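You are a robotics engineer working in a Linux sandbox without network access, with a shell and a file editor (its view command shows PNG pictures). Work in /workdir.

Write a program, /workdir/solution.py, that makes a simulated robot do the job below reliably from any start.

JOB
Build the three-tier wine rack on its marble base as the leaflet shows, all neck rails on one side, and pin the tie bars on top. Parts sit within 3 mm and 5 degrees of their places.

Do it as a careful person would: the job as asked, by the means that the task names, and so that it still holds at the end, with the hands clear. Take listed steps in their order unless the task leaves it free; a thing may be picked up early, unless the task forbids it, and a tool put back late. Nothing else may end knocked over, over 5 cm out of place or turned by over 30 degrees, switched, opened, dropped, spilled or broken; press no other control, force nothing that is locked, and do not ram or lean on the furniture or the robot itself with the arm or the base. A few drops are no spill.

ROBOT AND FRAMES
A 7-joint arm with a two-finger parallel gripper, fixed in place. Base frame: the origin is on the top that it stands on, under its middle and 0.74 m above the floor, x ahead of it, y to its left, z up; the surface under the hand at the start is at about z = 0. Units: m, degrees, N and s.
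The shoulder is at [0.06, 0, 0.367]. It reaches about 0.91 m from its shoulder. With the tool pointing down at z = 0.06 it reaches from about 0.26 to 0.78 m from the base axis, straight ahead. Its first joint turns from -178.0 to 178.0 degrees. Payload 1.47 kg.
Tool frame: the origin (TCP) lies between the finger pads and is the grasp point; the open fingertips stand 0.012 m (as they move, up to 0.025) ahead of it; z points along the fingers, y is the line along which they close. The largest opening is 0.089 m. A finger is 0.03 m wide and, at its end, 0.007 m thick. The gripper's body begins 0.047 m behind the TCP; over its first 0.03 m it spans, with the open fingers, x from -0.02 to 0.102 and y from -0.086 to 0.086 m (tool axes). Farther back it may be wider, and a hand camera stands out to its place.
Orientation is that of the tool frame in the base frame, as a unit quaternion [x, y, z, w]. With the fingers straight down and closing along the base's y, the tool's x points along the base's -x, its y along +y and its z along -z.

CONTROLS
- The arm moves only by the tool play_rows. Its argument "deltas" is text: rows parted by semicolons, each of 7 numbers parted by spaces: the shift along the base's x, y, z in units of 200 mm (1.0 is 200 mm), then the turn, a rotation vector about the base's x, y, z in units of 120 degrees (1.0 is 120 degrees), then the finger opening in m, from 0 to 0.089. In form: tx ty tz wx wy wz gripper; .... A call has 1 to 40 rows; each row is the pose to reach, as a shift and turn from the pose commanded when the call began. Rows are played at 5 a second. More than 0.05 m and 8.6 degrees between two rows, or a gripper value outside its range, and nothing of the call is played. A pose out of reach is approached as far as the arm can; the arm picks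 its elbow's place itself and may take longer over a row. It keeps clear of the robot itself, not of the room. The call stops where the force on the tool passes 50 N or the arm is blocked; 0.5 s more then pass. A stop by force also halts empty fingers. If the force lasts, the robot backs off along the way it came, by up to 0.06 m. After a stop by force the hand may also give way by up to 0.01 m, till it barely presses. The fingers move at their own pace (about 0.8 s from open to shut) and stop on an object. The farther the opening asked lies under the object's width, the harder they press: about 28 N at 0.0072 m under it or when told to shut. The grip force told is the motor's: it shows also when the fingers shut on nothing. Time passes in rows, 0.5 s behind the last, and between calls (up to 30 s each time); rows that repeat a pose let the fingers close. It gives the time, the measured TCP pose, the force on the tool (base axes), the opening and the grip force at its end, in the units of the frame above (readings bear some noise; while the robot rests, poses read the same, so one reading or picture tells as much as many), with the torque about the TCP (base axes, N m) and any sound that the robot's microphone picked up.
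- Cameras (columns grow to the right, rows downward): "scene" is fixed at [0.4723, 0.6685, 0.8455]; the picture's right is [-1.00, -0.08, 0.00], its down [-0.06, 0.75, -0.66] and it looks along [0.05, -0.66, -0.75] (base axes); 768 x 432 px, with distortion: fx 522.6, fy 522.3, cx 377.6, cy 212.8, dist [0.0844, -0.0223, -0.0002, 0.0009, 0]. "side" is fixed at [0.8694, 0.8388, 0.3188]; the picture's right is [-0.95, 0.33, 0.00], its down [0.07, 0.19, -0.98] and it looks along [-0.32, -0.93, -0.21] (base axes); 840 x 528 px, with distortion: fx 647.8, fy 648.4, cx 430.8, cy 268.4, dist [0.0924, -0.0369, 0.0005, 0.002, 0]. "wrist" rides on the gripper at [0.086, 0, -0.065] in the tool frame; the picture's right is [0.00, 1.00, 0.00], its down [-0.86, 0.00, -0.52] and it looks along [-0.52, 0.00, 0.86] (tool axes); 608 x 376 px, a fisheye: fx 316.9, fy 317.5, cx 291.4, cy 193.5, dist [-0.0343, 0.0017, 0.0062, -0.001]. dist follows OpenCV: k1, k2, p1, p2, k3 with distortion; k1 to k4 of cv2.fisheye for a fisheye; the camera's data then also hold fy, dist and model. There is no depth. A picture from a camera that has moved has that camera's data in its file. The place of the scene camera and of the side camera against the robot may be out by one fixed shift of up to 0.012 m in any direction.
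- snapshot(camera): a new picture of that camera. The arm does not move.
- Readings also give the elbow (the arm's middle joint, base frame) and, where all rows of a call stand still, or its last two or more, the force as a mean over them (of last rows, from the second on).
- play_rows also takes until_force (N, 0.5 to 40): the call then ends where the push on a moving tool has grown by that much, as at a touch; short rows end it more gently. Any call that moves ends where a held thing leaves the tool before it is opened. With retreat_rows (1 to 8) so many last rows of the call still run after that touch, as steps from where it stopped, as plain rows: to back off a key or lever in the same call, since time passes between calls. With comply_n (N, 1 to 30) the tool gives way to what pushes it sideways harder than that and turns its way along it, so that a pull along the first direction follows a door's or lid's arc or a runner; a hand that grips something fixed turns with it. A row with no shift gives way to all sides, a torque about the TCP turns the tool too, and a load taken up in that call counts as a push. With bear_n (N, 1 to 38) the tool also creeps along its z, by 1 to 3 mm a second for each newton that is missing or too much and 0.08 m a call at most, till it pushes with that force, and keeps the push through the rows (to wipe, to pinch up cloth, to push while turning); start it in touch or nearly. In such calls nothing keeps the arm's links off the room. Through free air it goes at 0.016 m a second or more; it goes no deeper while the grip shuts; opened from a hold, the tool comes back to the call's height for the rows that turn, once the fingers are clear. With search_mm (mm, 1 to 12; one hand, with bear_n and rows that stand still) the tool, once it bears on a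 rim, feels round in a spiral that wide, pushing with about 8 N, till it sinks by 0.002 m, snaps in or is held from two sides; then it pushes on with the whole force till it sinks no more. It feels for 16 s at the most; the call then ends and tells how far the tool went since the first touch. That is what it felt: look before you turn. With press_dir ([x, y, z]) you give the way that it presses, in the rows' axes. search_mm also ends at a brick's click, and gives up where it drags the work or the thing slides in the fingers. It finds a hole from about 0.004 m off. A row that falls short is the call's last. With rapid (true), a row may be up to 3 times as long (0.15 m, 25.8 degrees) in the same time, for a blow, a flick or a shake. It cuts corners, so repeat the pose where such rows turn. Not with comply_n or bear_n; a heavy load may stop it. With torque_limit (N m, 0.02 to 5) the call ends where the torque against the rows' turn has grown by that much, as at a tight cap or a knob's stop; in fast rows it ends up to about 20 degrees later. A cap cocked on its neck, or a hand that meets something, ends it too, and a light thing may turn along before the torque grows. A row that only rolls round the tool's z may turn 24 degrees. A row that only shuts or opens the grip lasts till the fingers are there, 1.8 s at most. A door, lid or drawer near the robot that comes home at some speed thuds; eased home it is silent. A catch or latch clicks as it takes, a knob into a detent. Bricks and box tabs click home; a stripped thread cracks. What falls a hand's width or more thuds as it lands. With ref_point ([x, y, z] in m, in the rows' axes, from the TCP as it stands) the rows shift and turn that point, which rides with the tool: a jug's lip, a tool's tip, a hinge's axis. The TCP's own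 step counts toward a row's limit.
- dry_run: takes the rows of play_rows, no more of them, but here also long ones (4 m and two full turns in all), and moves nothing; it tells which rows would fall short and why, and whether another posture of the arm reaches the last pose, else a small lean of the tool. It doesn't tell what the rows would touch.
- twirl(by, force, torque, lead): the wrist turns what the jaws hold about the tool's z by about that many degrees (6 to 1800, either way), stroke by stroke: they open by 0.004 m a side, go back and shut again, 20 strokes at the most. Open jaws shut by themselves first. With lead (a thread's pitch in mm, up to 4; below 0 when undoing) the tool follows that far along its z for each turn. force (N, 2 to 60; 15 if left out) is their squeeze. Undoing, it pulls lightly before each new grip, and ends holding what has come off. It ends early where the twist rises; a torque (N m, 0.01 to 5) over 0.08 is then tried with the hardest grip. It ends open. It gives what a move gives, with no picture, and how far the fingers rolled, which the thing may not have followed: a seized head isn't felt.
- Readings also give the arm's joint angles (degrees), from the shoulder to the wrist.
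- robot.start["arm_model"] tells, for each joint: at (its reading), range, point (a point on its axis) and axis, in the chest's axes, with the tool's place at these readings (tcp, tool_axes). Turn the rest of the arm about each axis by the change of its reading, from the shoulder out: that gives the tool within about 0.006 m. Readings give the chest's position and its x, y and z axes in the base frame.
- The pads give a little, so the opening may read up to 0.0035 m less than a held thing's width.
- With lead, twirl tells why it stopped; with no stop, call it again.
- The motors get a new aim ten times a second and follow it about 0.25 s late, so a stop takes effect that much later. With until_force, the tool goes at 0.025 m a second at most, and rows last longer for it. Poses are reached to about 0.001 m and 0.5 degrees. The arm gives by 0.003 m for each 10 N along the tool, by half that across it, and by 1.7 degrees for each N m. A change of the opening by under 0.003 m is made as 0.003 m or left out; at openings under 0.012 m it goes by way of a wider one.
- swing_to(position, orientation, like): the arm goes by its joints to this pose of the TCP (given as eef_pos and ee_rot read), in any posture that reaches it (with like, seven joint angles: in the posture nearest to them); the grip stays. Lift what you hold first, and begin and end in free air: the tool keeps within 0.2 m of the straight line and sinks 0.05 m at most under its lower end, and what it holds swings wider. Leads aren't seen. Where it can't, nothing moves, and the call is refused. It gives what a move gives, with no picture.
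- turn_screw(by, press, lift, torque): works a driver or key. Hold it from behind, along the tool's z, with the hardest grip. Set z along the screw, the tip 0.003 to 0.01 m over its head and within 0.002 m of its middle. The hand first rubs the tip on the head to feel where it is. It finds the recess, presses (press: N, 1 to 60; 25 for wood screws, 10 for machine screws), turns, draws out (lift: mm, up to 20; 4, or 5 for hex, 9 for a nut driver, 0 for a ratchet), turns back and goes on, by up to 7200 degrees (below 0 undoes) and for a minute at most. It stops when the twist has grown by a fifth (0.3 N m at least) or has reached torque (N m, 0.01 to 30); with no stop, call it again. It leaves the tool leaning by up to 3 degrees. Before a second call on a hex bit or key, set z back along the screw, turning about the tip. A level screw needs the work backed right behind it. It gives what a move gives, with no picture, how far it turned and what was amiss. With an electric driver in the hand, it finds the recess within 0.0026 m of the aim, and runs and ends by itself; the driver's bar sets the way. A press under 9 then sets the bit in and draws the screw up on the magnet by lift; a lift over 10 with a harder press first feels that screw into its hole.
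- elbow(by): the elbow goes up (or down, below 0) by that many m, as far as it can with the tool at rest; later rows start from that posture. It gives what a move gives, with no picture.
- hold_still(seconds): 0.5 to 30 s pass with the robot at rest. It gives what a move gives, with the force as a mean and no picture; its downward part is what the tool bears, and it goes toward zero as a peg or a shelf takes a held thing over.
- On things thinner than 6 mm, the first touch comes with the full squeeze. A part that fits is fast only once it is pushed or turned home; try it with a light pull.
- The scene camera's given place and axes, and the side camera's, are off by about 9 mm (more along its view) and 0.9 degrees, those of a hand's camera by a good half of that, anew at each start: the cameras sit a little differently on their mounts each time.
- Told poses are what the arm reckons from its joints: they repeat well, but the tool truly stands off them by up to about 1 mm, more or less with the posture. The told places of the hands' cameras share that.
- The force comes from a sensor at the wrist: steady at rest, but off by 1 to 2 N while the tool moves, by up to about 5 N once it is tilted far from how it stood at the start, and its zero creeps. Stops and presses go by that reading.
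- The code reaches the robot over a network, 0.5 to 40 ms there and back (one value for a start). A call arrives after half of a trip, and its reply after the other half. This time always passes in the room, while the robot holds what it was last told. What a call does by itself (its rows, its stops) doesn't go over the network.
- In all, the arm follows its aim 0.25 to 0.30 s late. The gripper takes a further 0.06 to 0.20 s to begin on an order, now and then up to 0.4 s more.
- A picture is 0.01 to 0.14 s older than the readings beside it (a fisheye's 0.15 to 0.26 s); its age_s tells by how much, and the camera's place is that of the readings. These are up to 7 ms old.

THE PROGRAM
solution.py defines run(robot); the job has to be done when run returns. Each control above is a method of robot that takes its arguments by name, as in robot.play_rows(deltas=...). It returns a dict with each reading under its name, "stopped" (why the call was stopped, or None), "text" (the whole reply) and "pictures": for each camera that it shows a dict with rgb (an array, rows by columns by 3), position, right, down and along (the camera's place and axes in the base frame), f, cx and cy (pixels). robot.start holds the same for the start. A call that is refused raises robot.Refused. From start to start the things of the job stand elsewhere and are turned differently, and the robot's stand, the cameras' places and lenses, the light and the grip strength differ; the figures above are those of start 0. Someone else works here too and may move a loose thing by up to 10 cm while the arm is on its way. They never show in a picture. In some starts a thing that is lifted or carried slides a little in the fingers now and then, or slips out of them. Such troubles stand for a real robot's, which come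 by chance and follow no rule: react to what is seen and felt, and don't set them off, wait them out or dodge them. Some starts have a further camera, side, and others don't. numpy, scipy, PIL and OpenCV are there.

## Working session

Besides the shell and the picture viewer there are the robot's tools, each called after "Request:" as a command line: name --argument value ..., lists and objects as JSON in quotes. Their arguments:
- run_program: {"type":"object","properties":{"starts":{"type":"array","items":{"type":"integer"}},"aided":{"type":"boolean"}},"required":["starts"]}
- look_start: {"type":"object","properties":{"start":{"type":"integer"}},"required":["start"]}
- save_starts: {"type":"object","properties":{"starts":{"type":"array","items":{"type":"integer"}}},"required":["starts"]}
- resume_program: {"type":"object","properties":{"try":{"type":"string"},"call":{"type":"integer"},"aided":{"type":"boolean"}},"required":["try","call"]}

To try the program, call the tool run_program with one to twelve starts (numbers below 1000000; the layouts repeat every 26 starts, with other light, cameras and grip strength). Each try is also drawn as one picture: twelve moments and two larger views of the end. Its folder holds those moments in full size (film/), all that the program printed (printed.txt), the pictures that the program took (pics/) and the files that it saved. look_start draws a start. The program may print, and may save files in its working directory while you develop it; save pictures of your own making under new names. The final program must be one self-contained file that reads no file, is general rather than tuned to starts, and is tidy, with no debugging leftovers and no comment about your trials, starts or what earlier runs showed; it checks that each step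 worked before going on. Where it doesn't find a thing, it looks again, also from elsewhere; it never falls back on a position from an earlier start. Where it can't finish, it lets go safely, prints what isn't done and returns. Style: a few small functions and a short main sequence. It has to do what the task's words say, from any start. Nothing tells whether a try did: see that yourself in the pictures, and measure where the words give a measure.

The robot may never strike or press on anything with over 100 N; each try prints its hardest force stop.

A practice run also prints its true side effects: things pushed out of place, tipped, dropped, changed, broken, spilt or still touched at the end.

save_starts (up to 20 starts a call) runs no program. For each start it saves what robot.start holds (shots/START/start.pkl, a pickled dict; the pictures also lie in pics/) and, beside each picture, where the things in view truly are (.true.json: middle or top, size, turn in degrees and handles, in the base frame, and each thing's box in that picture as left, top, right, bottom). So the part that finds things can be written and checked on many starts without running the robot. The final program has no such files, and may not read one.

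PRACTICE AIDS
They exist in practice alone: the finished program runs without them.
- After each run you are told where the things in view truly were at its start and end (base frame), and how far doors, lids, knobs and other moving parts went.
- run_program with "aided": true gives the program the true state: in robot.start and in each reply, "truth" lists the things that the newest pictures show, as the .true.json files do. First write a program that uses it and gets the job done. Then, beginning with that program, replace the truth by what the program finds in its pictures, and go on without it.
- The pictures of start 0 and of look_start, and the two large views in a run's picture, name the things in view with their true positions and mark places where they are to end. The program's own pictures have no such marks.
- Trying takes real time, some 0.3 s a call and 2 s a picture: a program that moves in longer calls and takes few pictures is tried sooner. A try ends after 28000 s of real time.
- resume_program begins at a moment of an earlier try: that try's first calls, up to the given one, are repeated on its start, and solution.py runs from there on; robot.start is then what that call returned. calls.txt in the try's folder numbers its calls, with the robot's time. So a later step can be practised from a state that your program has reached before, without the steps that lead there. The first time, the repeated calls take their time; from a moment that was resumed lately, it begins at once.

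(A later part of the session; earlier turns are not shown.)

```bash
cd /workdir && cat src/g_job.py src/z_dev.py
```

```text
# ---------------------------------------------------------------- looking round

NEAR_RING, FAR_RING = (0.40, 0.38, 12), (0.52, 0.40, 42)  # the tool's radius, height and outward lean
WRIST_RING, SHOULDER_RING = (0.46, 0.45, 45), (0.42, 0.50, -10)  # where these joints swing round with little sway
DRAWN_IN, REACHING_OUT = (-24, 0, 135, 0, 57, 0), (-17, 0, 130, 0, 36, 0)  # joints 2 to 7, with the elbow up


def on_ring(bearing, radius, height, lean, twist=0, back=0.0):
    return from_polar(bearing, radius, height, twist) @ shift([back, 0, 0]) @ turn(1, lean)


def table_share(views, bearing, radii):
    """The share of these places along a bearing where some view shows the table."""
    places = np.array([from_polar(bearing, radius, 0, 0)[:3, 3] for radius in radii])
    pixels = [view.project(places) for view in views]
    return np.mean(np.any([v.in_sight(p) & (v.likeness('table', p) > 0.5) for v, p in zip(views, pixels)], 0))


def first_views(arm):
    """Views from high up to both sides, as far as the table goes."""
    middle = np.clip(polar(arm.pose)[0], -110, 90)
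    arm.unwind(on_ring(middle, *SHOULDER_RING))
    with suppress(Cramped):
        arm.swing(np.r_[middle, DRAWN_IN], halvings=0)
    arm.move(on_ring(middle, *NEAR_RING))
    views = [arm.look()]
    for end in (118, -135):
        for bearing in np.linspace(middle, end, int(abs(end - middle) / 35) + 2)[1:]:
            if table_share(views, bearing, np.linspace(0.25, 0.55, 16)) < 0.15:
                break
            arm.move(on_ring(bearing, *NEAR_RING), step=0.04)
            arm.raise_elbow()
            views.append(arm.look())
    return views


class Scout:
    """Takes the arm about without touching anything and keeps the scene up to date."""

    def __init__(self, arm):
        self.arm, self.scene = arm, None

    def obstacles(self):
        return Obstacles(self.scene.room, self.scene.others(self.arm.load))

    def carried(self):
        arm = self.arm
        return apply(inv(arm.grip), arm.load.kind.rings.reshape(-1, 3)) if arm.load else NO_LOAD

    def room_at(self, pose):
        return self.obstacles().clearance(pose, WIDE_OPEN, self.carried()) if strain(pose) < np.inf else 0

    def try_travel(self, pose):
        """Heads for the pose; returns whether the arm got there in a good posture."""
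        arm = self.arm
        with suppress(Cramped):
            arm.play(transit(arm.aim, pose, self.obstacles(), max(arm.opening, arm.jaws), self.carried()) + [pose] * 3)
            arm.raise_elbow()
            return not arm.wrist_flipped
        return False

    def travel(self, pose):
        if not self.try_travel(pose):
            self.limber_up()
            if not self.try_travel(pose):
                raise Cramped('the arm cannot get there')

    def limber_up(self):
        """Brings the arm back into its usual posture, high up where there is room to swing."""
        arm = self.arm
        for bearing in polar(arm.aim)[0] + np.array(sorted(range(-120, 121, 20), key=abs)):
            if min(self.room_at(on_ring(bearing, radius, 0.42, 30)) for radius in (0.46, 0.62)) > 0.07:
                start = on_ring(bearing, *WRIST_RING if arm.wrist_flipped else SHOULDER_RING)
                self.try_travel(start)
                if apart(arm.pose, start)[0] < 0.06:
                    with suppress(Cramped):
                        return arm.swing(np.r_[bearing, REACHING_OUT])
        raise Cramped('the arm cannot be unwound')

    def view_from(self, poses):
        """A list with the view from the first of these poses that is free, if there is one."""
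        for pose in map(at_ease, poses):
            if self.room_at(pose) > 0.03:
                self.travel(pose)
                if self.arm.jaws < WIDE_OPEN:
                    self.arm.set_jaws(WIDE_OPEN)
                return [self.arm.look()]
        return []

    def ring_views(self, ring):
        """Views along the table's whole width at the distance that this ring looks at."""
        (radius, height, lean), room, bearings = ring, self.scene.room, np.arange(-130, 116, 5)
        places = np.array([from_polar(bearing, radius + lean / 200, 0, 0)[:3, 3] for bearing in bearings])
        bearings = bearings[room.read(room.edge, places) > 0.03]
        groups = np.array_split(bearings, len(bearings) // 7 + 1) if len(bearings) else []
        return [view for group in groups
                for view in self.view_from(on_ring(group.mean(), radius - back, height, lean) for back in (0, 0.1))]

    def close_views(self, centre):
        """Views of a place from three sides."""
        bearing, radius = polar(shift(centre))[:2]
        heights = (0.24, 0.3, 0.36, 0.42) if centre[2] < 0.18 else (0.42, 0.38)
        return [view for twist in np.array([110, 0, -110]) * np.copysign(1, polar(self.arm.aim)[3])
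                for view in self.view_from(on_ring(bearing, radius, z, 10, twist, 0.05) for z in heights)]

    def survey(self):
        """Finds the base, the room and the parts."""
        views = first_views(self.arm)
        self.scene = scene = Scene(views)
        views += self.ring_views(FAR_RING) + self.close_views(scene.base.middle)
        scene.calibrate(views, FROM_AFAR)
        if match(views, scene.base) < GOOD_MATCH[BASE]:
            raise Setback('the marble base is not seen clearly')
        scene.room = Room(views, scene.base)
        scene.take_stock(views, *WHOLE_TABLE)
        scene.calibrate(views, (3, 2, 2))
        if any(map(scene.missing, NEEDED)):
            self.search([*scene.spare(HOLDER), scene.base][0].middle)
        scene.room.account_for(scene.loose)

    def search(self, centre):
        """Looks round a place, and over the whole table if anything is still not accounted for."""
        views = self.close_views(centre)
        if views:
            self.scene.take_stock(views, centre, 0.36)
        if any(map(self.scene.missing, NEEDED)):
            self.scene.take_stock(views + self.ring_views(NEAR_RING) + self.ring_views(FAR_RING), *WHOLE_TABLE)

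    def glance(self):
        """A view in which the things near the hand are still in their places."""
        view = self.arm.look()
        for thing in (self.scene.base, *self.scene.loose):
            near = length((thing.points - self.arm.pose[:3, 3]) * FLAT).min() < 0.2
            if near and thing is not self.arm.load and is_gone(view, thing):
                raise Lost(f'the {thing.kind.name} is not where it was', thing)
        return view


# ---------------------------------------------------------------- building

FEEL_ROUND = [np.zeros(3)] * 2 + [0.0025 * turn(2, angle)[:3, 0] for angle in (0, 180, 90, 270)]
PRESS = np.array([-0.0006, 0, -0.002])  # outward, sideways, up: the arm yields outward as it presses down


class Builder(Scout):
    """Moves the parts."""
    has_room = False

    def pick(self, thing, plan):
        arm, name = self.arm, thing.kind.name
        self.travel(way_out(thing, thing.pose @ plan.grip, plan.swerve)[-1])
        arm.set_jaws(plan.opening)
        seen, score = locate([self.glance()], thing, ON_TABLE / 4, trust=1)
        if score < 0.4 or length(seen.points - thing.points).max() > 0.006:
            raise Lost(f'the {name} is not where it was', thing)
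        thing.pose = seen.pose
        way = way_out(thing, thing.pose @ plan.grip, plan.swerve)
        try:
            if arm.move(*way[::-1], step=0.005, until_force=6):
                arm.set_jaws(0)
            if abs(arm.opening - width(thing.kind, plan.grip)) > 0.003:
                arm.set_jaws(plan.opening)
                raise Lost(f'the {name} could not be gripped', thing)
            arm.load, arm.grip = thing, plan.grip
            arm.move(*way[1:])
        except Setback:
            self.scene.room.failed_poses.append(way[0])
            arm.move(*[pose for pose in way[:-1] if pose[2, 3] > arm.pose[2, 3]], way[-1])
            if not arm.load:
                raise

    def check_grip(self, view):
        """Notes it if the load has slid between the pads."""
        arm, axes = self.arm, self.arm.pose[:3, :3]
        seen, score = locate([view], arm.load, SLIGHTLY, FROM_AFAR)
        if score > 0.42 and length((seen.points - arm.load.points) @ axes[:, ::2]).mean() > 0.0025:
            between_pads = np.kron(np.eye(2), axes) * [0.01, 0.001, 0.01, 0, 0.1, 0]
            arm.load.pose = locate([view], arm.load, between_pads, FROM_AFAR)[0].pose
            arm.grip = inv(arm.load.pose) @ arm.pose

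    def sight_goal(self, view, support, goal):
        """The goal as its support stands in the view, drawn a little toward the ideal so that the rack stays plumb."""
        seen = measure([view], support, ON_TABLE / 20) @ goal if support else goal
        return shift(np.clip((goal - seen)[:3, 3] / 2, -0.0007, 0.0007)) @ seen

    def place(self, goal, support):
        """Seats the load at the goal, on these things or else on the table, and lets go."""
        arm, kind = self.arm, self.arm.load.kind
        goal = best_place(kind, goal, arm.grip, self.obstacles())[1]
        if goal is None:
            raise Setback(f'the {kind.name} cannot be set down as it is held')
        self.travel(shift(HOVER * UP) @ goal @ arm.grip)
        for offset in FEEL_ROUND:
            view = self.glance()
            self.check_grip(view)
            seat = shift(offset) @ self.sight_goal(view, support, goal) @ arm.grip
            arm.move(shift(0.034 * UP) @ seat)
            arm.move(seat, shift(apply(turn(2, polar(seat)[0]), PRESS)) @ seat, step=0.002, until_force=15)
            if arm.pose[2, 3] < seat[2, 3] + (0.0055 if support else 0.02):
                return self.let_go()
            arm.move(shift(HOVER * UP) @ seat)
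        raise Lost(f'the {kind.name} does not go home', Thing(kind, goal))

    def let_go(self):
        arm, thing = self.arm, self.arm.load
        arm.move(arm.pose)
        arm.load = None
        arm.set_jaws(width(thing.kind, arm.grip) + RELEASE)
        rise = thing.points[:, 2].max() + 0.01 - arm_balls(arm.pose, arm.opening)[:, 2].min()
        arm.move(shift(min(rise, HOVER) * UP) @ arm.aim)

    def set_down(self, place):
        """Leaves the load at a place on the table or in the holder."""
        thing, in_holder = self.arm.load, any(apart(place, socket)[0] < MM for socket in self.scene.free_sockets())
        self.place(place, self.scene.spare(HOLDER) if in_holder else [])
        thing.pose = place

    def free_hand(self):
        """Sets the load down at a good place, or else on whatever lies below it."""
        arm, kind, obstacles = self.arm, self.arm.load.kind, self.obstacles()
        places = self.scene.standing_places(kind) + self.scene.parking_places(kind, fallen_postures(kind)[0])
        for place in islice((place for place in places if best_place(kind, place, arm.grip, obstacles)[0] < np.inf), 3):
            with suppress(Setback):
                self.set_down(place)
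            if not arm.load:
                return
        arm.move(shift(-arm.pose[2, 3] * UP) @ arm.aim, step=0.005, until_force=4)
        self.let_go()

    def park(self, thing):
        """Brings a thing to where it is easier to take; returns whether there was a way."""
        plan = self.scene.plan_parking(thing)
        if plan:
            self.pick(thing, plan)
            self.set_down(plan.goal)
        return bool(plan)

    def drag(self, thing):
        """Draws a thing that the jaws cannot get round toward the open; returns whether there was a way."""
        arm, stroke = self.arm, plan_drag(self.scene.room, thing, self.scene.others(thing))
        if stroke:
            start, end = stroke
            self.scene.room.failed_poses.append(start)
            arm.set_jaws(0)
            self.travel(shift(HOVER * UP) @ start)
            if arm.move(shift(0.004 * UP) @ start, step=0.004, until_force=6):
                arm.play([start] * 3 + route(stroke, 0.004), bear_n=4, press_dir=[0, 0, -1])
            arm.aim = arm.pose
            arm.move(shift(HOVER * UP) @ arm.pose)
            self.scene.loose.remove(thing)
            self.search(end[:3, 3] * FLAT)
        return bool(stroke)

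    def disentangle(self, things):
        """Parks one of these things or else a neighbour that is in their way; returns whether there was a way."""
        neighbours = [other for thing in things for other in self.scene.near(thing, 0.03)]
        return any(map(self.park, dict.fromkeys([*things, *neighbours])))

    def take_down(self):
        """Takes the last part off the rack again; returns whether there was a way."""
        self.scene.loose.append(copy(self.scene.built.pop()))
        return self.park(self.scene.loose[-1])

    def make_room(self):
        """Rights the parts that have fallen and moves away those that the finished tiers would hem in."""
        scene, strokes_left = self.scene, 6
        for _ in range(40):
            parts = sorted((thing for thing in scene.loose if thing.kind is not HOLDER), key=lambda t: -t.middle[2])
            awkward = [thing for thing in parts if scene.cost_later(thing) >= AWKWARD]
            if self.disentangle(awkward):
                continue
            stranded = [thing for thing in awkward if scene.cost_later(thing, np.inf, np.inf) == np.inf]
            if strokes_left and any(map(self.drag, stranded)):
                strokes_left -= 1
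            elif any(map(scene.is_barred_by_rack, stranded)) and self.take_down():
                strokes_left += 1
            else:
                break
        self.has_room = True

    def fetch(self, part):
        """Takes up a thing to serve as this part, first of all one that is or would be in the rack's way."""
        scene = self.scene
        for _ in range(6):
            things = scene.near(part, 0.01) or scene.spare(part.kind)
            plans = {thing: plan_move(scene.room, thing, [part.pose], scene.others(thing), OFF_CENTRE)
                     for thing in things if thing.kind is part.kind}
            if any(plans.values()):
                thing = min(filter(plans.get, plans), key=lambda t: plans[t].cost - 0.9 * scene.cost_later(t))
                return self.pick(thing, plans[thing])
            if not self.disentangle(things):
                break
        raise Setback(f'there is no {part.kind.name} that can be taken')

    def add_part(self):
        """Builds in the next part and looks whether it sits in its place."""
        scene = self.scene
        if len(scene.built) >= 2 and not self.has_room:
            self.make_room()
        for part in scene.to_build()[:1]:
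            self.fetch(part)
            thing = self.arm.load
            self.place(part.pose, [scene.base, *scene.built])
            scene.loose.remove(thing)
            scene.add_built(part)
            if not is_in_place([self.arm.look()], part):
                raise Lost(f'the {part.kind.name} is not seen in its place', part)

    def inspect(self):
        """Looks the whole rack over from above, which leaves the hand clear of it."""
        self.scene.check_rack(self.close_views(self.scene.base.middle + 0.25 * UP))

    def recover(self, trouble):
        """Empties the hand and finds out how things stand after a setback."""
        lost = trouble.thing if isinstance(trouble, Lost) else self.scene.base
        self.scene.loose, self.has_room = [thing for thing in self.scene.loose if thing is not lost], False
        if isinstance(trouble, Cramped):
            self.limber_up()
        if self.arm.load:
            self.free_hand()
        self.search(lost.middle)

    def persist(self, step):
        """Does a step, and tries it afresh after a setback."""
        trouble = None
        for _ in range(16):
            try:
                if trouble and self.scene:
                    self.recover(trouble)
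                return step()
            except Setback as setback:
                trouble = setback
                print(f'Setback: {trouble}.')
        raise Stuck(str(trouble))


def run(robot):
    builder = Builder(Arm(robot))
    try:
        builder.persist(builder.survey)
        for _ in range(3):
            for _ in builder.scene.to_build():
                builder.persist(builder.add_part)
            builder.persist(builder.inspect)
            if not builder.scene.to_build():
                print('The wine rack is built and pinned.')
                return
        raise Stuck('parts do not stay in their places')
    except Stuck as reason:
        with suppress(Setback):
            if builder.arm.load:
                builder.free_hand()
        left = [part.kind.name for part in builder.scene.to_build()] if builder.scene else ['everything']
        print(f'Not done, because {reason}. Still to be fitted: {", ".join(left)}.')




# ================================================================ development harness
import pickle as _pickle, time as _time, traceback as _tb, builtins as _bi
_S = dict(n=0, clock=0, builder=None, depth=0, views=[], last=None)
_LOG, _TXT = [], []
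def _say(*a): _TXT.append('%4d %6.1f ' % (_S['n'], _S['clock']) + ' '.join(str(x) for x in a))
def print(*a): _say('PRINT', *a)
def _mm(v): return '(' + ' '.join('%.1f' % x for x in np.asarray(v) * 1000) + ')'
def _state():
    b = _S['builder']; sc = getattr(b, 'scene', None)
    if sc is None: return []
    return [(t.kind.name, t.pose.copy(), 'held' if t is b.arm.load else 'loose' if t in sc.loose else 'built') for t in sc.others()]
class _Robot:
    def __init__(s, robot): s.r, s.start, s.Refused = robot, robot.start, robot.Refused
    def __getattr__(s, name):
        def call(**kw):
            _S['n'] += 1
            if _S['n'] > 1400: raise RuntimeError('too many calls')
            r = getattr(s.r, name)(**kw)
            if name != 'snapshot':
                _S['clock'], _S['last'] = r['clock'], r
                d = {k: v for k, v in r.items() if k not in ('text', 'pictures', 'truth', 'chest axes', 'chest position')}
                _LOG.append(('call', _S['n'], name, kw, d))
                short = [k for k in r if k.startswith('out of reach')] if name != 'elbow' else []
                if r['stopped'] or short or r.get('heard') or kw.get('until_force', 0) > 6:
                    _say('  ', name, kw.get('until_force', ''), (r['stopped'] or '')[:30], short or '', r.get('heard', ''), _mm(r['eef_pos']), 'F', r['contact_force'], 'T', r['torque'], 'g', r['opening'], r['joint angles'] if short else '')
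            return r
        return call
def _wrap(owner, name, before=None, after=None):
    old = getattr(owner, name) if owner else globals()[name]
    def new(*a, **k):
        memo = before(*a, **k) if before else None
        out = old(*a, **k)
        if after: after(memo, out, *a, **k)
        return out
    setattr(owner, name, new) if owner else globals().__setitem__(name, new)
def _pic(memo, p, arm):
    q = {k: v for k, v in p.items() if k != 'rgb'}
    q['jpg'] = cv2.imencode('.jpg', p['rgb'][..., ::-1], [cv2.IMWRITE_JPEG_QUALITY, 93, cv2.IMWRITE_JPEG_SAMPLING_FACTOR, cv2.IMWRITE_JPEG_SAMPLING_FACTOR_444])[1].tobytes()
    _LOG.append(('pic', _S['n'], q, arm.pose.copy(), arm.opening, arm.camera.mount.copy() if hasattr(arm, 'camera') else np.eye(4), _state()))
_wrap(Arm, 'picture', None, _pic)
_match = match
def _fit0(views, groups, *a, **k):
    if len(views) == 1: return groups[0][0].pose.copy(), groups[0][0].middle, _match(views, groups[0][0])
def _fit1(memo, out, views, groups, *a, **k):
    if memo:
        t = groups[0][0]; R = views[0].tool[:3, :3]
        _say('   fit', t.kind.name, 'HELD' if t is _S['builder'].arm.load else '', _mm((t.middle - memo[1]) @ R), np.round(Rotation.from_matrix(t.pose[:3, :3] @ memo[0][:3, :3].T).as_rotvec(degrees=True) @ R, 1), 'm %.2f>%.2f' % (memo[2], _match(views, t)))
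_wrap(None, 'fit', _fit0, _fit1)
_wrap(Scout, '__init__', lambda s, *a: _S.update(builder=s))
def _plan(p): return 'cost %.2f pitch %d tip %s open %.3f aside %s' % (p.cost, np.degrees(np.arccos(np.clip(-p.grip[2, 2], -1, 1))).round(), _mm(apply(p.grip, UP * FINGERTIP)), p.opening, [_mm(x) for x in p.swerve[-1:]])
_wrap(Builder, 'pick', lambda s, t, p: _say(' pick', t.kind.name, _mm(t.middle), 'up %.2f' % t.pose[2, 2], _plan(p), 'az %d r %.2f z %.2f tw %d' % tuple(polar(t.pose @ p.grip)[:4])))
_wrap(Builder, 'place', lambda s, *a: _say(' place'))
_wrap(Builder, 'park', lambda s, t: _say(' PARK', t.kind.name, _mm(t.middle)))
_wrap(Builder, 'fetch', lambda s, p: _say('INSTALL', s.scene.rack.index(p), p.kind.name, 'cpu %d' % _time.process_time()))
_wrap(Builder, 'let_go', lambda s: _say('   let go; on base', _mm(apply(inv(s.scene.base.pose), s.arm.load.middle)), 'gave', _mm((s.arm.pose - s.arm.aim)[:3, 3] @ s.arm.pose[:3, :3])))
_wrap(Scene, 'take_stock', lambda *a: _time.process_time(), lambda t, o, s, v, *a: _say(' stock', len(v), 'views; missing', [k.name for k in NEEDED if s.missing(k)], 'fallen', [(x.kind.name, _mm(x.middle)) for x in s.loose if not x.upright], '%.0fs' % (_time.process_time() - t)))
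_wrap(Scene, 'calibrate', None, lambda m, o, s, v, *a: _say(' mount', _mm(v[0].camera.mount[:3, 3]), np.round(Rotation.from_matrix(v[0].camera.mount[:3, :3]).as_rotvec(degrees=True), 2), 'base', _mm(s.base.middle), 'm %.2f' % _match(v, s.base)))
_wrap(Scout, 'limber_up', lambda s: _say(' LIMBER', s.arm.joints), lambda m, o, s: _say('   now', s.arm.joints))
_wrap(Builder, 'check_grip', lambda s, v: s.arm.grip, lambda m, o, s, v: m is s.arm.grip or _say(' SLIDE', _mm((inv(s.arm.grip) @ m)[:3, 3]), '%.1f deg' % apart(m, s.arm.grip)[1]))
_wrap(Builder, 'free_hand', lambda s: s.arm.load and _say(' FREE HAND'))
_wrap(Scene, 'check_rack', lambda s, v: len(s.built), lambda m, o, s, v: m == len(s.built) or _say(' RACK', m, '->', [s.rack.index(p) for p in s.built]))
_wrap(None, 'plan_drag', None, lambda m, o, r, t, *a: _say(' DRAG', t.kind.name, _mm(t.middle), o and (_mm((o[1] - o[0])[:3, 3]), np.round(polar(o[0]), 2).tolist())))
_wrap(Builder, 'take_down', lambda s: _say(' PRINT take down', len(s.scene.built)))
_STRESS = {}
def _drop(s, goal, support):
    rng = _S.setdefault('rng', np.random.default_rng(int(abs(s.scene.base.middle[0]) * 1e7)))
    thing, arm = s.arm.load, s.arm
    if _S.get('drops', 0) < _STRESS.get('most', 0) and rng.random() < _STRESS.get(thing.kind.name, 0):
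        _S['drops'] = _S.get('drops', 0) + 1
        end = shift(HOVER * UP) @ best_place(thing.kind, goal, arm.grip, s.obstacles())[1] @ arm.grip
        rows = transit(arm.aim, end, s.obstacles(), arm.opening, s.carried())
        rows = rows[:max(1, int(len(rows) * rng.uniform(*_STRESS.get('share', (0.1, 0.9)))))]
        arm.play(rows + rows[-1:])
        _say(' TESTDROP', thing.kind.name, 'b', _mm(apply(inv(s.scene.base.pose), thing.middle)))
        arm.jaws = arm.opening + 0.006
        try: arm.play([shift(rng.normal(0, 0.004, 3) * FLAT + 0.005 * UP) @ arm.aim] * 2); arm.set_jaws(0)
        finally: arm.jaws = 0
_wrap(Builder, 'place', _drop)
_run = run
def run(robot):
    try:
        _run(_Robot(robot))
    except Exception:
        _say('PRINT CRASH', _tb.format_exc()[-700:])
    sc = getattr(_S['builder'], 'scene', None)
    room = sc and {k: v.pose if isinstance(v, Thing) else np.float16(v) for k, v in vars(sc.room).items()}
    _pickle.dump(dict(log=_LOG, room=room, end=_state()), open('log.pkl', 'wb'))
    open('trace.txt', 'w').write('\n'.join(_TXT) + '\n')
    _bi.print('built', sc and len(sc.built), 'calls', _S['n'], 'setbacks', sum('Setback' in t for t in _TXT), 'CRASH' * any('CRASH' in t for t in _TXT))
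```

```bash
cd /workdir && cat src/d_plan.py
```

```text
# ---------------------------------------------------------------- reach and clearance

SHOULDER = np.array([0.06, 0.0, 0.367])
UPPER_ARM, FOREARM, HAND, WRIST_OFFSET = 0.298, 0.351, 0.247, 0.076
FOREARM_KINK = 13
FINGERTIP, WIDE_OPEN = 0.025, 0.089
DOWN = turn(0, 180)
NO_LOAD = np.zeros((0, 3))
PLATE = Thing(Kind('mounting plate', 'black', block(440, 356, 36)), shift([-0.08, 0.0425, 0.066]))
PEDESTAL = Thing(Kind('pedestal', 'black', lathe((135, 0), (135, 15)), is_round=True), np.eye(4))


def polar(pose):
    """A tool pose as seen from the first joint: bearing, radius, height, twist and the two parts of the tilt."""
    offset = pose[:3, 3] - SHOULDER
    axes = (turn(2, -heading(offset)) @ pose)[:3, :3]
    tilt = np.array([axes[1, 2], -axes[0, 2], 0])
    tilt *= np.arctan2(length(tilt), -axes[2, 2]) / (length(tilt) + 1e-12)
    twist = heading([axes[0, 0] - axes[1, 1], axes[1, 0] + axes[0, 1]])
    return np.array([heading(offset), length(offset[:2]), pose[2, 3], twist, *tilt[:2]])


def from_polar(bearing, radius, z, twist, tilt_x=0.0, tilt_y=0.0):
    place = nudge(np.array([radius, 0, z, tilt_x, tilt_y, 0]))
    return shift(SHOULDER * FLAT) @ turn(2, bearing) @ place @ turn(2, twist) @ DOWN


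def sweep(start, end, step=0.04):
    """Poses round the first joint from one polar pose to another, close enough together to be rows."""
    change = np.abs(end - start)
    way = np.hypot(np.radians(change[0]) * max(start[1], end[1]), length(change[1:3]))
    tilting = np.degrees(length(change[4:])) + change[3] * max(length(start[4:]), length(end[4:]))
    rotation = np.hypot(np.sum((end - start)[[0, 3]]), tilting) + 0.2 * tilting
    return [from_polar(*q) for q in np.linspace(start, end, int(max(way / step, rotation / 7.8) + 1.999))[1:]]


def route(poses, step=0.04):
    """Rows through these poses."""
    return [row for a, b in zip(poses, poses[1:]) for row in sweep(polar(a), polar(b), step)]


def wrist(pose):
    flange = pose[:3, 3] - HAND * pose[:3, 2]
    inward = pose[:3, :2] @ ((SHOULDER - flange) @ pose[:3, :2])
    return flange + WRIST_OFFSET * inward / length(inward)


def forearm(pose):
    """The wrist's centre, the direction from there to the raised elbow, the wrist's slack and the forearm's roll.

    With the tool in line with the forearm the slack is 1, and the wrist may swing round to any side of the hand.
    """
    centre = wrist(pose)
    span, (outward, sideways) = length(centre - SHOULDER), turn(2, heading(centre - SHOULDER))[:3, :2].T
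    cosine = (FOREARM ** 2 + span ** 2 - UPPER_ARM ** 2) / (2 * FOREARM * span)
    slope = np.arccos(min(cosine, 1)) + np.arcsin((SHOULDER - centre)[2] / span)
    bend = heading([pose[:3, 2] @ outward, -pose[2, 2]]) - np.degrees(slope) - FOREARM_KINK
    roll = heading([max(bend, 0) + 5, np.degrees(pose[:3, 2] @ sideways)])
    return centre, UP * np.sin(slope) - outward * np.cos(slope), max(1 - bend / 20, 0), roll


def strain(pose):
    """A cost for how awkward a pose is for the arm; infinite where it is out of reach."""
    if pose[2, 2] > -0.62:
        return np.inf
    (centre, _, slack, roll), (bearing, _, _, twist, _, _) = forearm(pose), polar(pose)
    span, last_joint = length(centre - SHOULDER), abs(twist + roll + bearing - heading(centre - SHOULDER))
    if not (0.148 < span < 0.641 and slack < 2.1 and abs(twist) < 140 and -150 < bearing < 125):
        return np.inf
    near_limits = np.maximum([15 * (span - 0.61), 5 * (0.21 - span), (last_joint - 145) / 20], 0)
    return near_limits.sum() + 0.2 * (twist / 90) ** 2 + 0.3 * slack


def at_ease(pose, farthest=1.0):
    """The pose drawn in or out until the arm can swing round there, with the wrist no farther out than this."""
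    outward = turn(2, polar(pose)[0])[:3, 0]
    for _ in range(4):
        arm = wrist(pose) - SHOULDER
        change = min(np.clip(arm @ outward, 0.25, farthest) - arm @ outward, 0.62 - length(arm))
        pose = shift(change * outward) @ pose
    return pose


@cache
def hand_balls(opening):
    """The hand as balls (x, y, z, radius) in the tool frame."""
    pads = [(x * MM, y, z, max(-z - 0.015, 0) / 12)
            for finger in fingers(opening) for _, y, z in finger[:, :2].reshape(-1, 3) for x in (-15, -7, 0, 7, 15)]
    camera = product((45, 68, 90), (-30, 0, 30), (-62, -90), (19,))
    body = product((0,), (-18, 0, 18), (-92, -125), (43,))
    neck = product((0,), (0,), (-160, -200, -240), (50,))
    return np.r_[pads, MM * np.array([*camera, *body, *neck])]


def arm_balls(pose, opening):
    """Hand and forearm as balls in the base frame, with the elbow up."""
    (centre, to_elbow, slack, _), hand = forearm(pose), hand_balls(round(opening, 3))
    link = [(*centre + far * to_elbow, 0.075 + min(slack, 1) * (0.2 - far) / 4) for far in (0, 0.06, 0.12, 0.2)]
    return np.r_[np.c_[apply(pose, hand[:, :3]), hand[:, 3]], link]


def largest_patch(mask):
    """The map with only its largest solid patch left."""
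    labels = cv2.connectedComponents(cv2.morphologyEx(np.uint8(mask), cv2.MORPH_OPEN, np.ones((3, 3))))[1]
    if not labels.any():
        raise Setback('the table and its leaflet are not in sight')
    return labels == np.bincount(labels[labels > 0]).argmax()


def find_leaflet(views, places, backward):
    """The leaflet that covers these places on the table and leans back roughly toward this heading."""
    frames = [turn(2, backward - 90 + angle) for angle in range(-15, 16)]
    frame = max(frames, key=lambda turned: np.min((places - places.mean(0)) @ turned[:3, 1]))
    x, y, _ = apply(inv(frame), places).T
    middle = x.min() + LEAFLET.size[0] / 2 if x.mean() > 0 else x.max() - LEAFLET.size[0] / 2
    leaflet = Thing(LEAFLET, frame @ shift([middle, y.min(), 0.0055]) @ turn(0, 62) @ shift([0, LEAFLET.size[1] / 2, 0]))
    fit(views, [[leaflet]], (12, 8, 5, 3, 2))
    return leaflet


class Room:
    """The leaflet, the wall behind it, and maps of the distances to the table's edge and to what is not bare table."""
    HALF, CELL = 1.3, 0.005

    def __init__(self, views, base):
        grid, table = overhead(views, 'table', np.zeros(2), self.HALF, 0, self.CELL)
        pale = overhead(views, 'pale', np.zeros(2), self.HALF, 0, self.CELL)[1]
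        bare = largest_patch((table > 0.45) & (length(grid - PLATE.middle) > 0.3))
        corners = cv2.boxPoints(cv2.minAreaRect(cv2.findNonZero(np.uint8(bare))))
        top = cv2.fillConvexPoly(np.zeros(bare.shape, np.uint8), np.int32(corners), 1) > 0
        paper = largest_patch((pale > 0.3) & (table < 0.04) & ~self.footprint([base]) & (grow(~top, 4) == 0))
        across = min(corners[1] - corners[0], corners[2] - corners[1], key=length)
        across *= np.sign(across @ (grid[paper].mean(0) - grid[top].mean(0))[:2])
        self.leaflet = find_leaflet(views, grid[paper], heading(across))
        self.edge, self.clutter = self.distances(~top), self.distances(table < 0.2)
        depth = np.max(grid[top][:, :2] @ across) / length(across)
        self.wall = Thing(WALL, turn(2, heading(across)) @ shift([depth + 0.01 + WALL.size[0] / 2, 0, 0]))
        self.sill = Thing(SILL, shift(0.347 * UP) @ self.wall.pose)
        self.failed_poses = []

    def footprint(self, things):
        canvas = np.zeros((round(2 * self.HALF / self.CELL),) * 2, np.uint8)
        for thing in things:
            paint(canvas, (apply(thing.pose, thing.kind.rings)[..., :2] + self.HALF) / self.CELL)
        return grow(canvas, 5) > 0

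    def account_for(self, things):
        """Takes known things off the map of clutter, as they will not stay there."""
        self.clutter = self.distances((self.clutter < 0) & ~self.footprint(things))

    def distances(self, mask):
        return (cv2.distanceTransform(np.uint8(~mask), cv2.DIST_L2, 5) - 0.5) * np.float32(self.CELL)

    def read(self, distances, places):
        return sample(distances, (places[..., :2] + self.HALF) / self.CELL)

    def is_over_table(self, place):
        return self.read(self.edge, place[None])[0] > 0


class Obstacles:
    """What the arm and its load have to stay clear of: the room, and things as boxes or cylinders."""

    def __init__(self, room, things):
        things = [PLATE, PEDESTAL, room.wall, room.sill, room.leaflet, *things]
        self.axes = np.concatenate([thing.pose[:3, :3] for thing in things], 1)
        self.middles = np.concatenate([thing.middle @ thing.pose[:3, :3] for thing in things])
        self.radii = np.array([thing.kind.size[0] / 2 * thing.kind.is_round for thing in things])
        self.halves = np.concatenate([thing.kind.size / 2 * (UP if thing.kind.is_round else 1) for thing in things])

    def distances(self, points):
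        """From each of the points (rows) to each of the things (columns)."""
        beyond = np.maximum(np.abs(points[:, :3] @ self.axes - self.middles) - self.halves, 0) ** 2
        return np.sqrt(np.maximum(np.sqrt(beyond[:, ::3] + beyond[:, 1::3]) - self.radii, 0) ** 2 + beyond[:, 2::3])

    def clearance(self, pose, opening, load=NO_LOAD):
        """How near the arm comes to anything, with the points of a load in the tool frame."""
        balls = np.r_[arm_balls(pose, opening), np.insert(apply(pose, load), 3, 0, axis=1)]
        return min(np.min(self.distances(balls).T - balls[:, 3]), 1.6 * np.min(balls[:, 2] - balls[:, 3]))


def transit(start, end, obstacles, opening, load):
    """Rows of the lowest way from one pose to another that keeps well clear of the obstacles."""
    def gap(pose):
        return min(obstacles.clearance(pose, opening, load), 0.025)

    def climb(pose, height):
        steps = [shift(share * max(height - pose[2, 3], 0) * UP) @ pose for share in (1, 0.75, 0.5, 0.25)]
        return next((step for step in steps if strain(step) < np.inf and gap(step) >= gap(pose)), pose), steps[0]

    best_cost, best = np.inf, None
    for height in np.arange(min(start[2, 3], end[2, 3]), 0.55, 0.025):
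        (up, over), (down, across) = climb(start, height), climb(end, height)
        for farthest in (0.62, 0.42, 0.28) if height < best_cost else ():
            corners = [start, up, at_ease(over, farthest), at_ease(across, farthest), down, end]
            gaps = np.array([gap(row) for row in [start] + route(corners, 0.02)])
            cost = height + np.sum(0.002 + 5 * (0.025 - gaps))
            if cost < best_cost and gaps.min() > min(0.003, gaps[0], gaps[-1]) - 0.0015:
                best_cost, best = cost, corners
    if best is None:
        raise Setback('there is no clear way')
    return route(best)


# ---------------------------------------------------------------- grasps

LIFT, HOVER, RELEASE = 0.1, 0.045, 0.012
PITCHES = (0, -10, 10, -20, 20, -30, 30, -45, 45)
STEEP_PITCHES = (-65, 65, -85, 85, -110, 110, -135, 135)
ASIDES = [far * turn(2, angle)[:3, 0] for far in (0.04, 0.08) for angle in range(-120, 121, 40)]
STROKES = [0.06 * turn(2, angle)[:3, 0] for angle in range(0, 360, 15)]
SWERVES = [[]] + [[0.022 * UP, 0.035 * UP + aside] for aside in ASIDES] + [[0.012 * UP + aside] for aside in ASIDES]


@dataclass
class Plan:
    cost: float
    grip: np.ndarray  # the tool in the thing's frame
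    opening: float
    swerve: list  # the corners of the hand's way in and out, from the grasp
    goal: np.ndarray = None


def width(kind, grip):
    """How wide a part is between the jaws."""
    return kind.size[2 if abs(grip[2, 1]) > 0.7 else 1]


def rolled(kind, degrees):
    """A part turned about the x axis through its middle."""
    return shift(UP * kind.size / 2) @ turn(0, degrees) @ shift(-UP * kind.size / 2)


@cache
def spins(kind):
    """The turns that leave a kind of part looking the same."""
    turns = [turn(2, angle) for angle in range(0, 360, 15 if kind.is_round else 180)]
    return turns + [spin @ rolled(kind, 180) for spin in turns if kind in (POST, BAR)]


@cache
def grips(kind):
    """Ways to hold a kind of part as (cost, distance from its middle, tool in the part's frame), cheapest first."""
    if kind.is_round:
        spots = [(0, z, 0) for z in {POST: (57, 66), PIN: (37, 33)}[kind]]
        holds = product(PITCHES + STEEP_PITCHES, (0, -8, 8), (3, 5, 9, 17))
    else:
        x, _, z = kind.face[-1 if kind is BAR else ...].reshape(-1, 3).T / MM
        fars = [far for far in (0, 10, 20, 35, 50, 66, 85, 100, 110, 118) if far < x.max() + 1]
        spots = [(place, z[np.abs(x - place) < 16].mean() - (7 if kind is BAR else 10), 0)
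                 for far in fars for place in {far, -far}]
        spots += [(place, z.max() / 2, roll) for far in fars[::3] for place in {far, -far} for roll in (90, 180, 270)
                  if z[np.abs(x - place) < 12].max() > z.max() - 1]
        holds = product(PITCHES, [0], (-1.5, 2, 5, 9, 17))
    ways = [(0.015 * (abs(pitch) + abs(x) + roll + 2 * abs(side)) + 3 / (depth + 4), abs(x) * MM,
             rolled(kind, roll) @ shift([x * MM, 0, z * MM]) @ DOWN @ turn(1, pitch)
             @ shift([side * MM, 0, depth * MM - FINGERTIP]))
            for (x, z, roll), (pitch, side, depth) in product(spots, holds)]
    return sorted(ways, key=lambda way: way[0])


def crowding(clearance):
    return np.inf if clearance < 0.0018 else 250 * max(0.007 - clearance, 0)


def way_out(thing, pose, swerve):
    """The hand's corner poses from a grasp up into free air."""
    offsets = [np.zeros(3), *swerve]
    offsets.append(offsets[-1] * FLAT + max(LIFT, thing.points[:, 2].max() + 0.05 - pose[2, 3]) * UP)
    return [shift(offset) @ pose for offset in offsets]


def is_passable(way, opening, load, others, everything):
    """Whether the open hand gets in this way and the load out; going straight up, it may graze what it touches now."""
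    gaps = others.distances(apply(way[0], load)).min(0)
    for step in route(way, 0.025):
        upward = length((step - way[0])[:2, 3]) < MM
        limits = np.where(gaps > 0.004, 0.003, gaps - upward)
        if (strain(step) == np.inf or everything.clearance(step, opening) < 0.0015
                or np.any(others.distances(apply(step, load)).min(0) <= limits)):
            return False
    return True


def can_rise(pose, opening, load, obstacles, margin=0.008):
    """Whether the hand can climb with its load to above the rack, straight up or drawing in."""
    top = shift(max(0.36 - pose[2, 3], 0) * UP) @ pose
    return any(all(strain(step) < np.inf and obstacles.clearance(step, opening, load) > margin
                   for step in route([pose, end], 0.025)) for end in (top, at_ease(top, 0.42)))


def distrust(pose, failed):
    """A cost for hand poses like ones that have failed; infinite after three failures."""
    count = sum(all(np.less(apart(pose, tried), (0.012, 18))) for tried in failed)
    return count if count < 3 else np.inf


def best_pick(thing, grip, others, everything, failed=()):
    """The best plan to take a thing with this grip or a like one, or None."""
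    options = []
    for like in (spin @ grip for spin in spins(thing.kind)):
        pose = thing.pose @ like
        if abs(pose[2, 1]) < 0.7 and (cost := strain(pose)) < np.inf:
            cost += 2 * abs(pose[2, 1]) + distrust(pose, failed)
            options += [(cost + crowding(everything.clearance(pose, opening)), like, opening)
                        for opening in width(thing.kind, grip) + np.array([0.015, 0.01, 0.006])]
    for cost, like, opening in sorted((o for o in options if o[0] < np.inf), key=lambda o: o[0])[:6]:
        load = apply(inv(like), thing.kind.rings.reshape(-1, 3))
        for swerve in SWERVES:
            way = way_out(thing, thing.pose @ like, swerve)
            if is_passable(way, opening, load, others, everything) and can_rise(way[-1], opening, load, others):
                return Plan(cost + 5 * length((way[-1] - way[0])[:2, 3]), like, opening, swerve)
    return None


def best_place(kind, goal, grip, others):
    """(cost, pose of the part) of the best way to set a part down at a goal with this grip."""
    options = []
    for spin in spins(kind):
        poses = [shift(height * UP) @ goal @ spin @ grip for height in (0, HOVER)]
        cost = max(map(strain, poses))
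        if cost < np.inf:
            room = min(others.clearance(pose, width(kind, grip) + spare) for pose in poses for spare in (0, RELEASE))
            options.append((cost + crowding(room) / 8, goal @ spin))
    for cost, pose in sorted(options, key=lambda option: option[0]):
        if cost < np.inf and can_rise(shift(HOVER * UP) @ pose @ grip, width(kind, grip), NO_LOAD, others, 0.003):
            return cost, pose
    return np.inf, None


def plan_move(room, thing, goals, others, off_centre=1.0, bound=np.inf):
    """The cheapest plan that takes a thing to one of the goals, the earlier the better, or None."""
    around, everything, best = Obstacles(room, others), Obstacles(room, [*others, thing]), None
    for cost, distance, grip in grips(thing.kind) if goals else ():
        plan = distance <= off_centre and cost < bound and best_pick(thing, grip, around, everything, room.failed_poses)
        for rank, goal in enumerate(goals if plan else ()):
            total = cost + plan.cost + 0.05 * rank
            if total < bound and (total := total + best_place(thing.kind, goal, grip, around)[0]) < bound:
                best, bound = replace(plan, cost=total, goal=goal), total
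    return best


def fingertip_poses(spot):
    """Poses of the shut hand with its lowest corner on a spot, from upright to leaning far over."""
    for lean, toward, twist in product((0, 0.26, 0.52, 0.78), range(0, 360, 30), sorted(range(-125, 126, 25), key=abs)):
        if lean or not toward:
            pose = from_polar(*polar(shift(spot))[:3], twist, *lean * turn(2, toward)[:2, 0])
            tips = apply(pose, np.concatenate(fingers(0))).reshape(-1, 3)
            yield shift(spot - tips[tips[:, 2] < tips[:, 2].min() + MM].mean(0)) @ pose


def plan_drag(room, thing, others):
    """Both ends of a stroke that draws a thing toward the open, with the fingertips behind it or else on top; or None."""
    around, everything, points = Obstacles(room, others), Obstacles(room, [*others, thing]), thing.points
    top = points[points[:, 2] > points[:, 2].max() - 0.003].mean(0)

    def gaps(stroke):
        return np.minimum(around.distances(points + stroke + 0.004 * UP).min(1), 0.12)

    def openness(stroke):
        return gaps(stroke).mean() + gaps(stroke + 0.12 * UP).mean() - abs(polar(shift(top + stroke))[1] - 0.48) / 2

    for stroke in sorted(STROKES, key=openness, reverse=True):
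        if openness(stroke) > openness(0) and all(gaps(stroke / k).min() > min(gaps(0).min(), 0.004) - MM for k in (1, 2, 4)):
            back = -stroke / length(stroke)
            behind = top * FLAT + (np.max((points - top) @ back) + 0.02) * back + (points[:, 2].min() + 0.004) * UP
            for spot, obstacles in ((behind, everything), (top + 0.006 * back, around)):
                for start in fingertip_poses(spot):
                    end = shift(stroke) @ start
                    way = [shift(HOVER * UP) @ start, start, end, shift(HOVER * UP) @ end]
                    if strain(start) < np.inf and obstacles.clearance(start, 0) > 0.003 and all(
                            strain(step) < np.inf and around.clearance(step, 0) > 0.003 for step in route(way, 0.02)):
                        if all(can_rise(pose, 0, NO_LOAD, around) for pose in way[::3]) and not distrust(start, room.failed_poses):
                            return start, end
    return None
```

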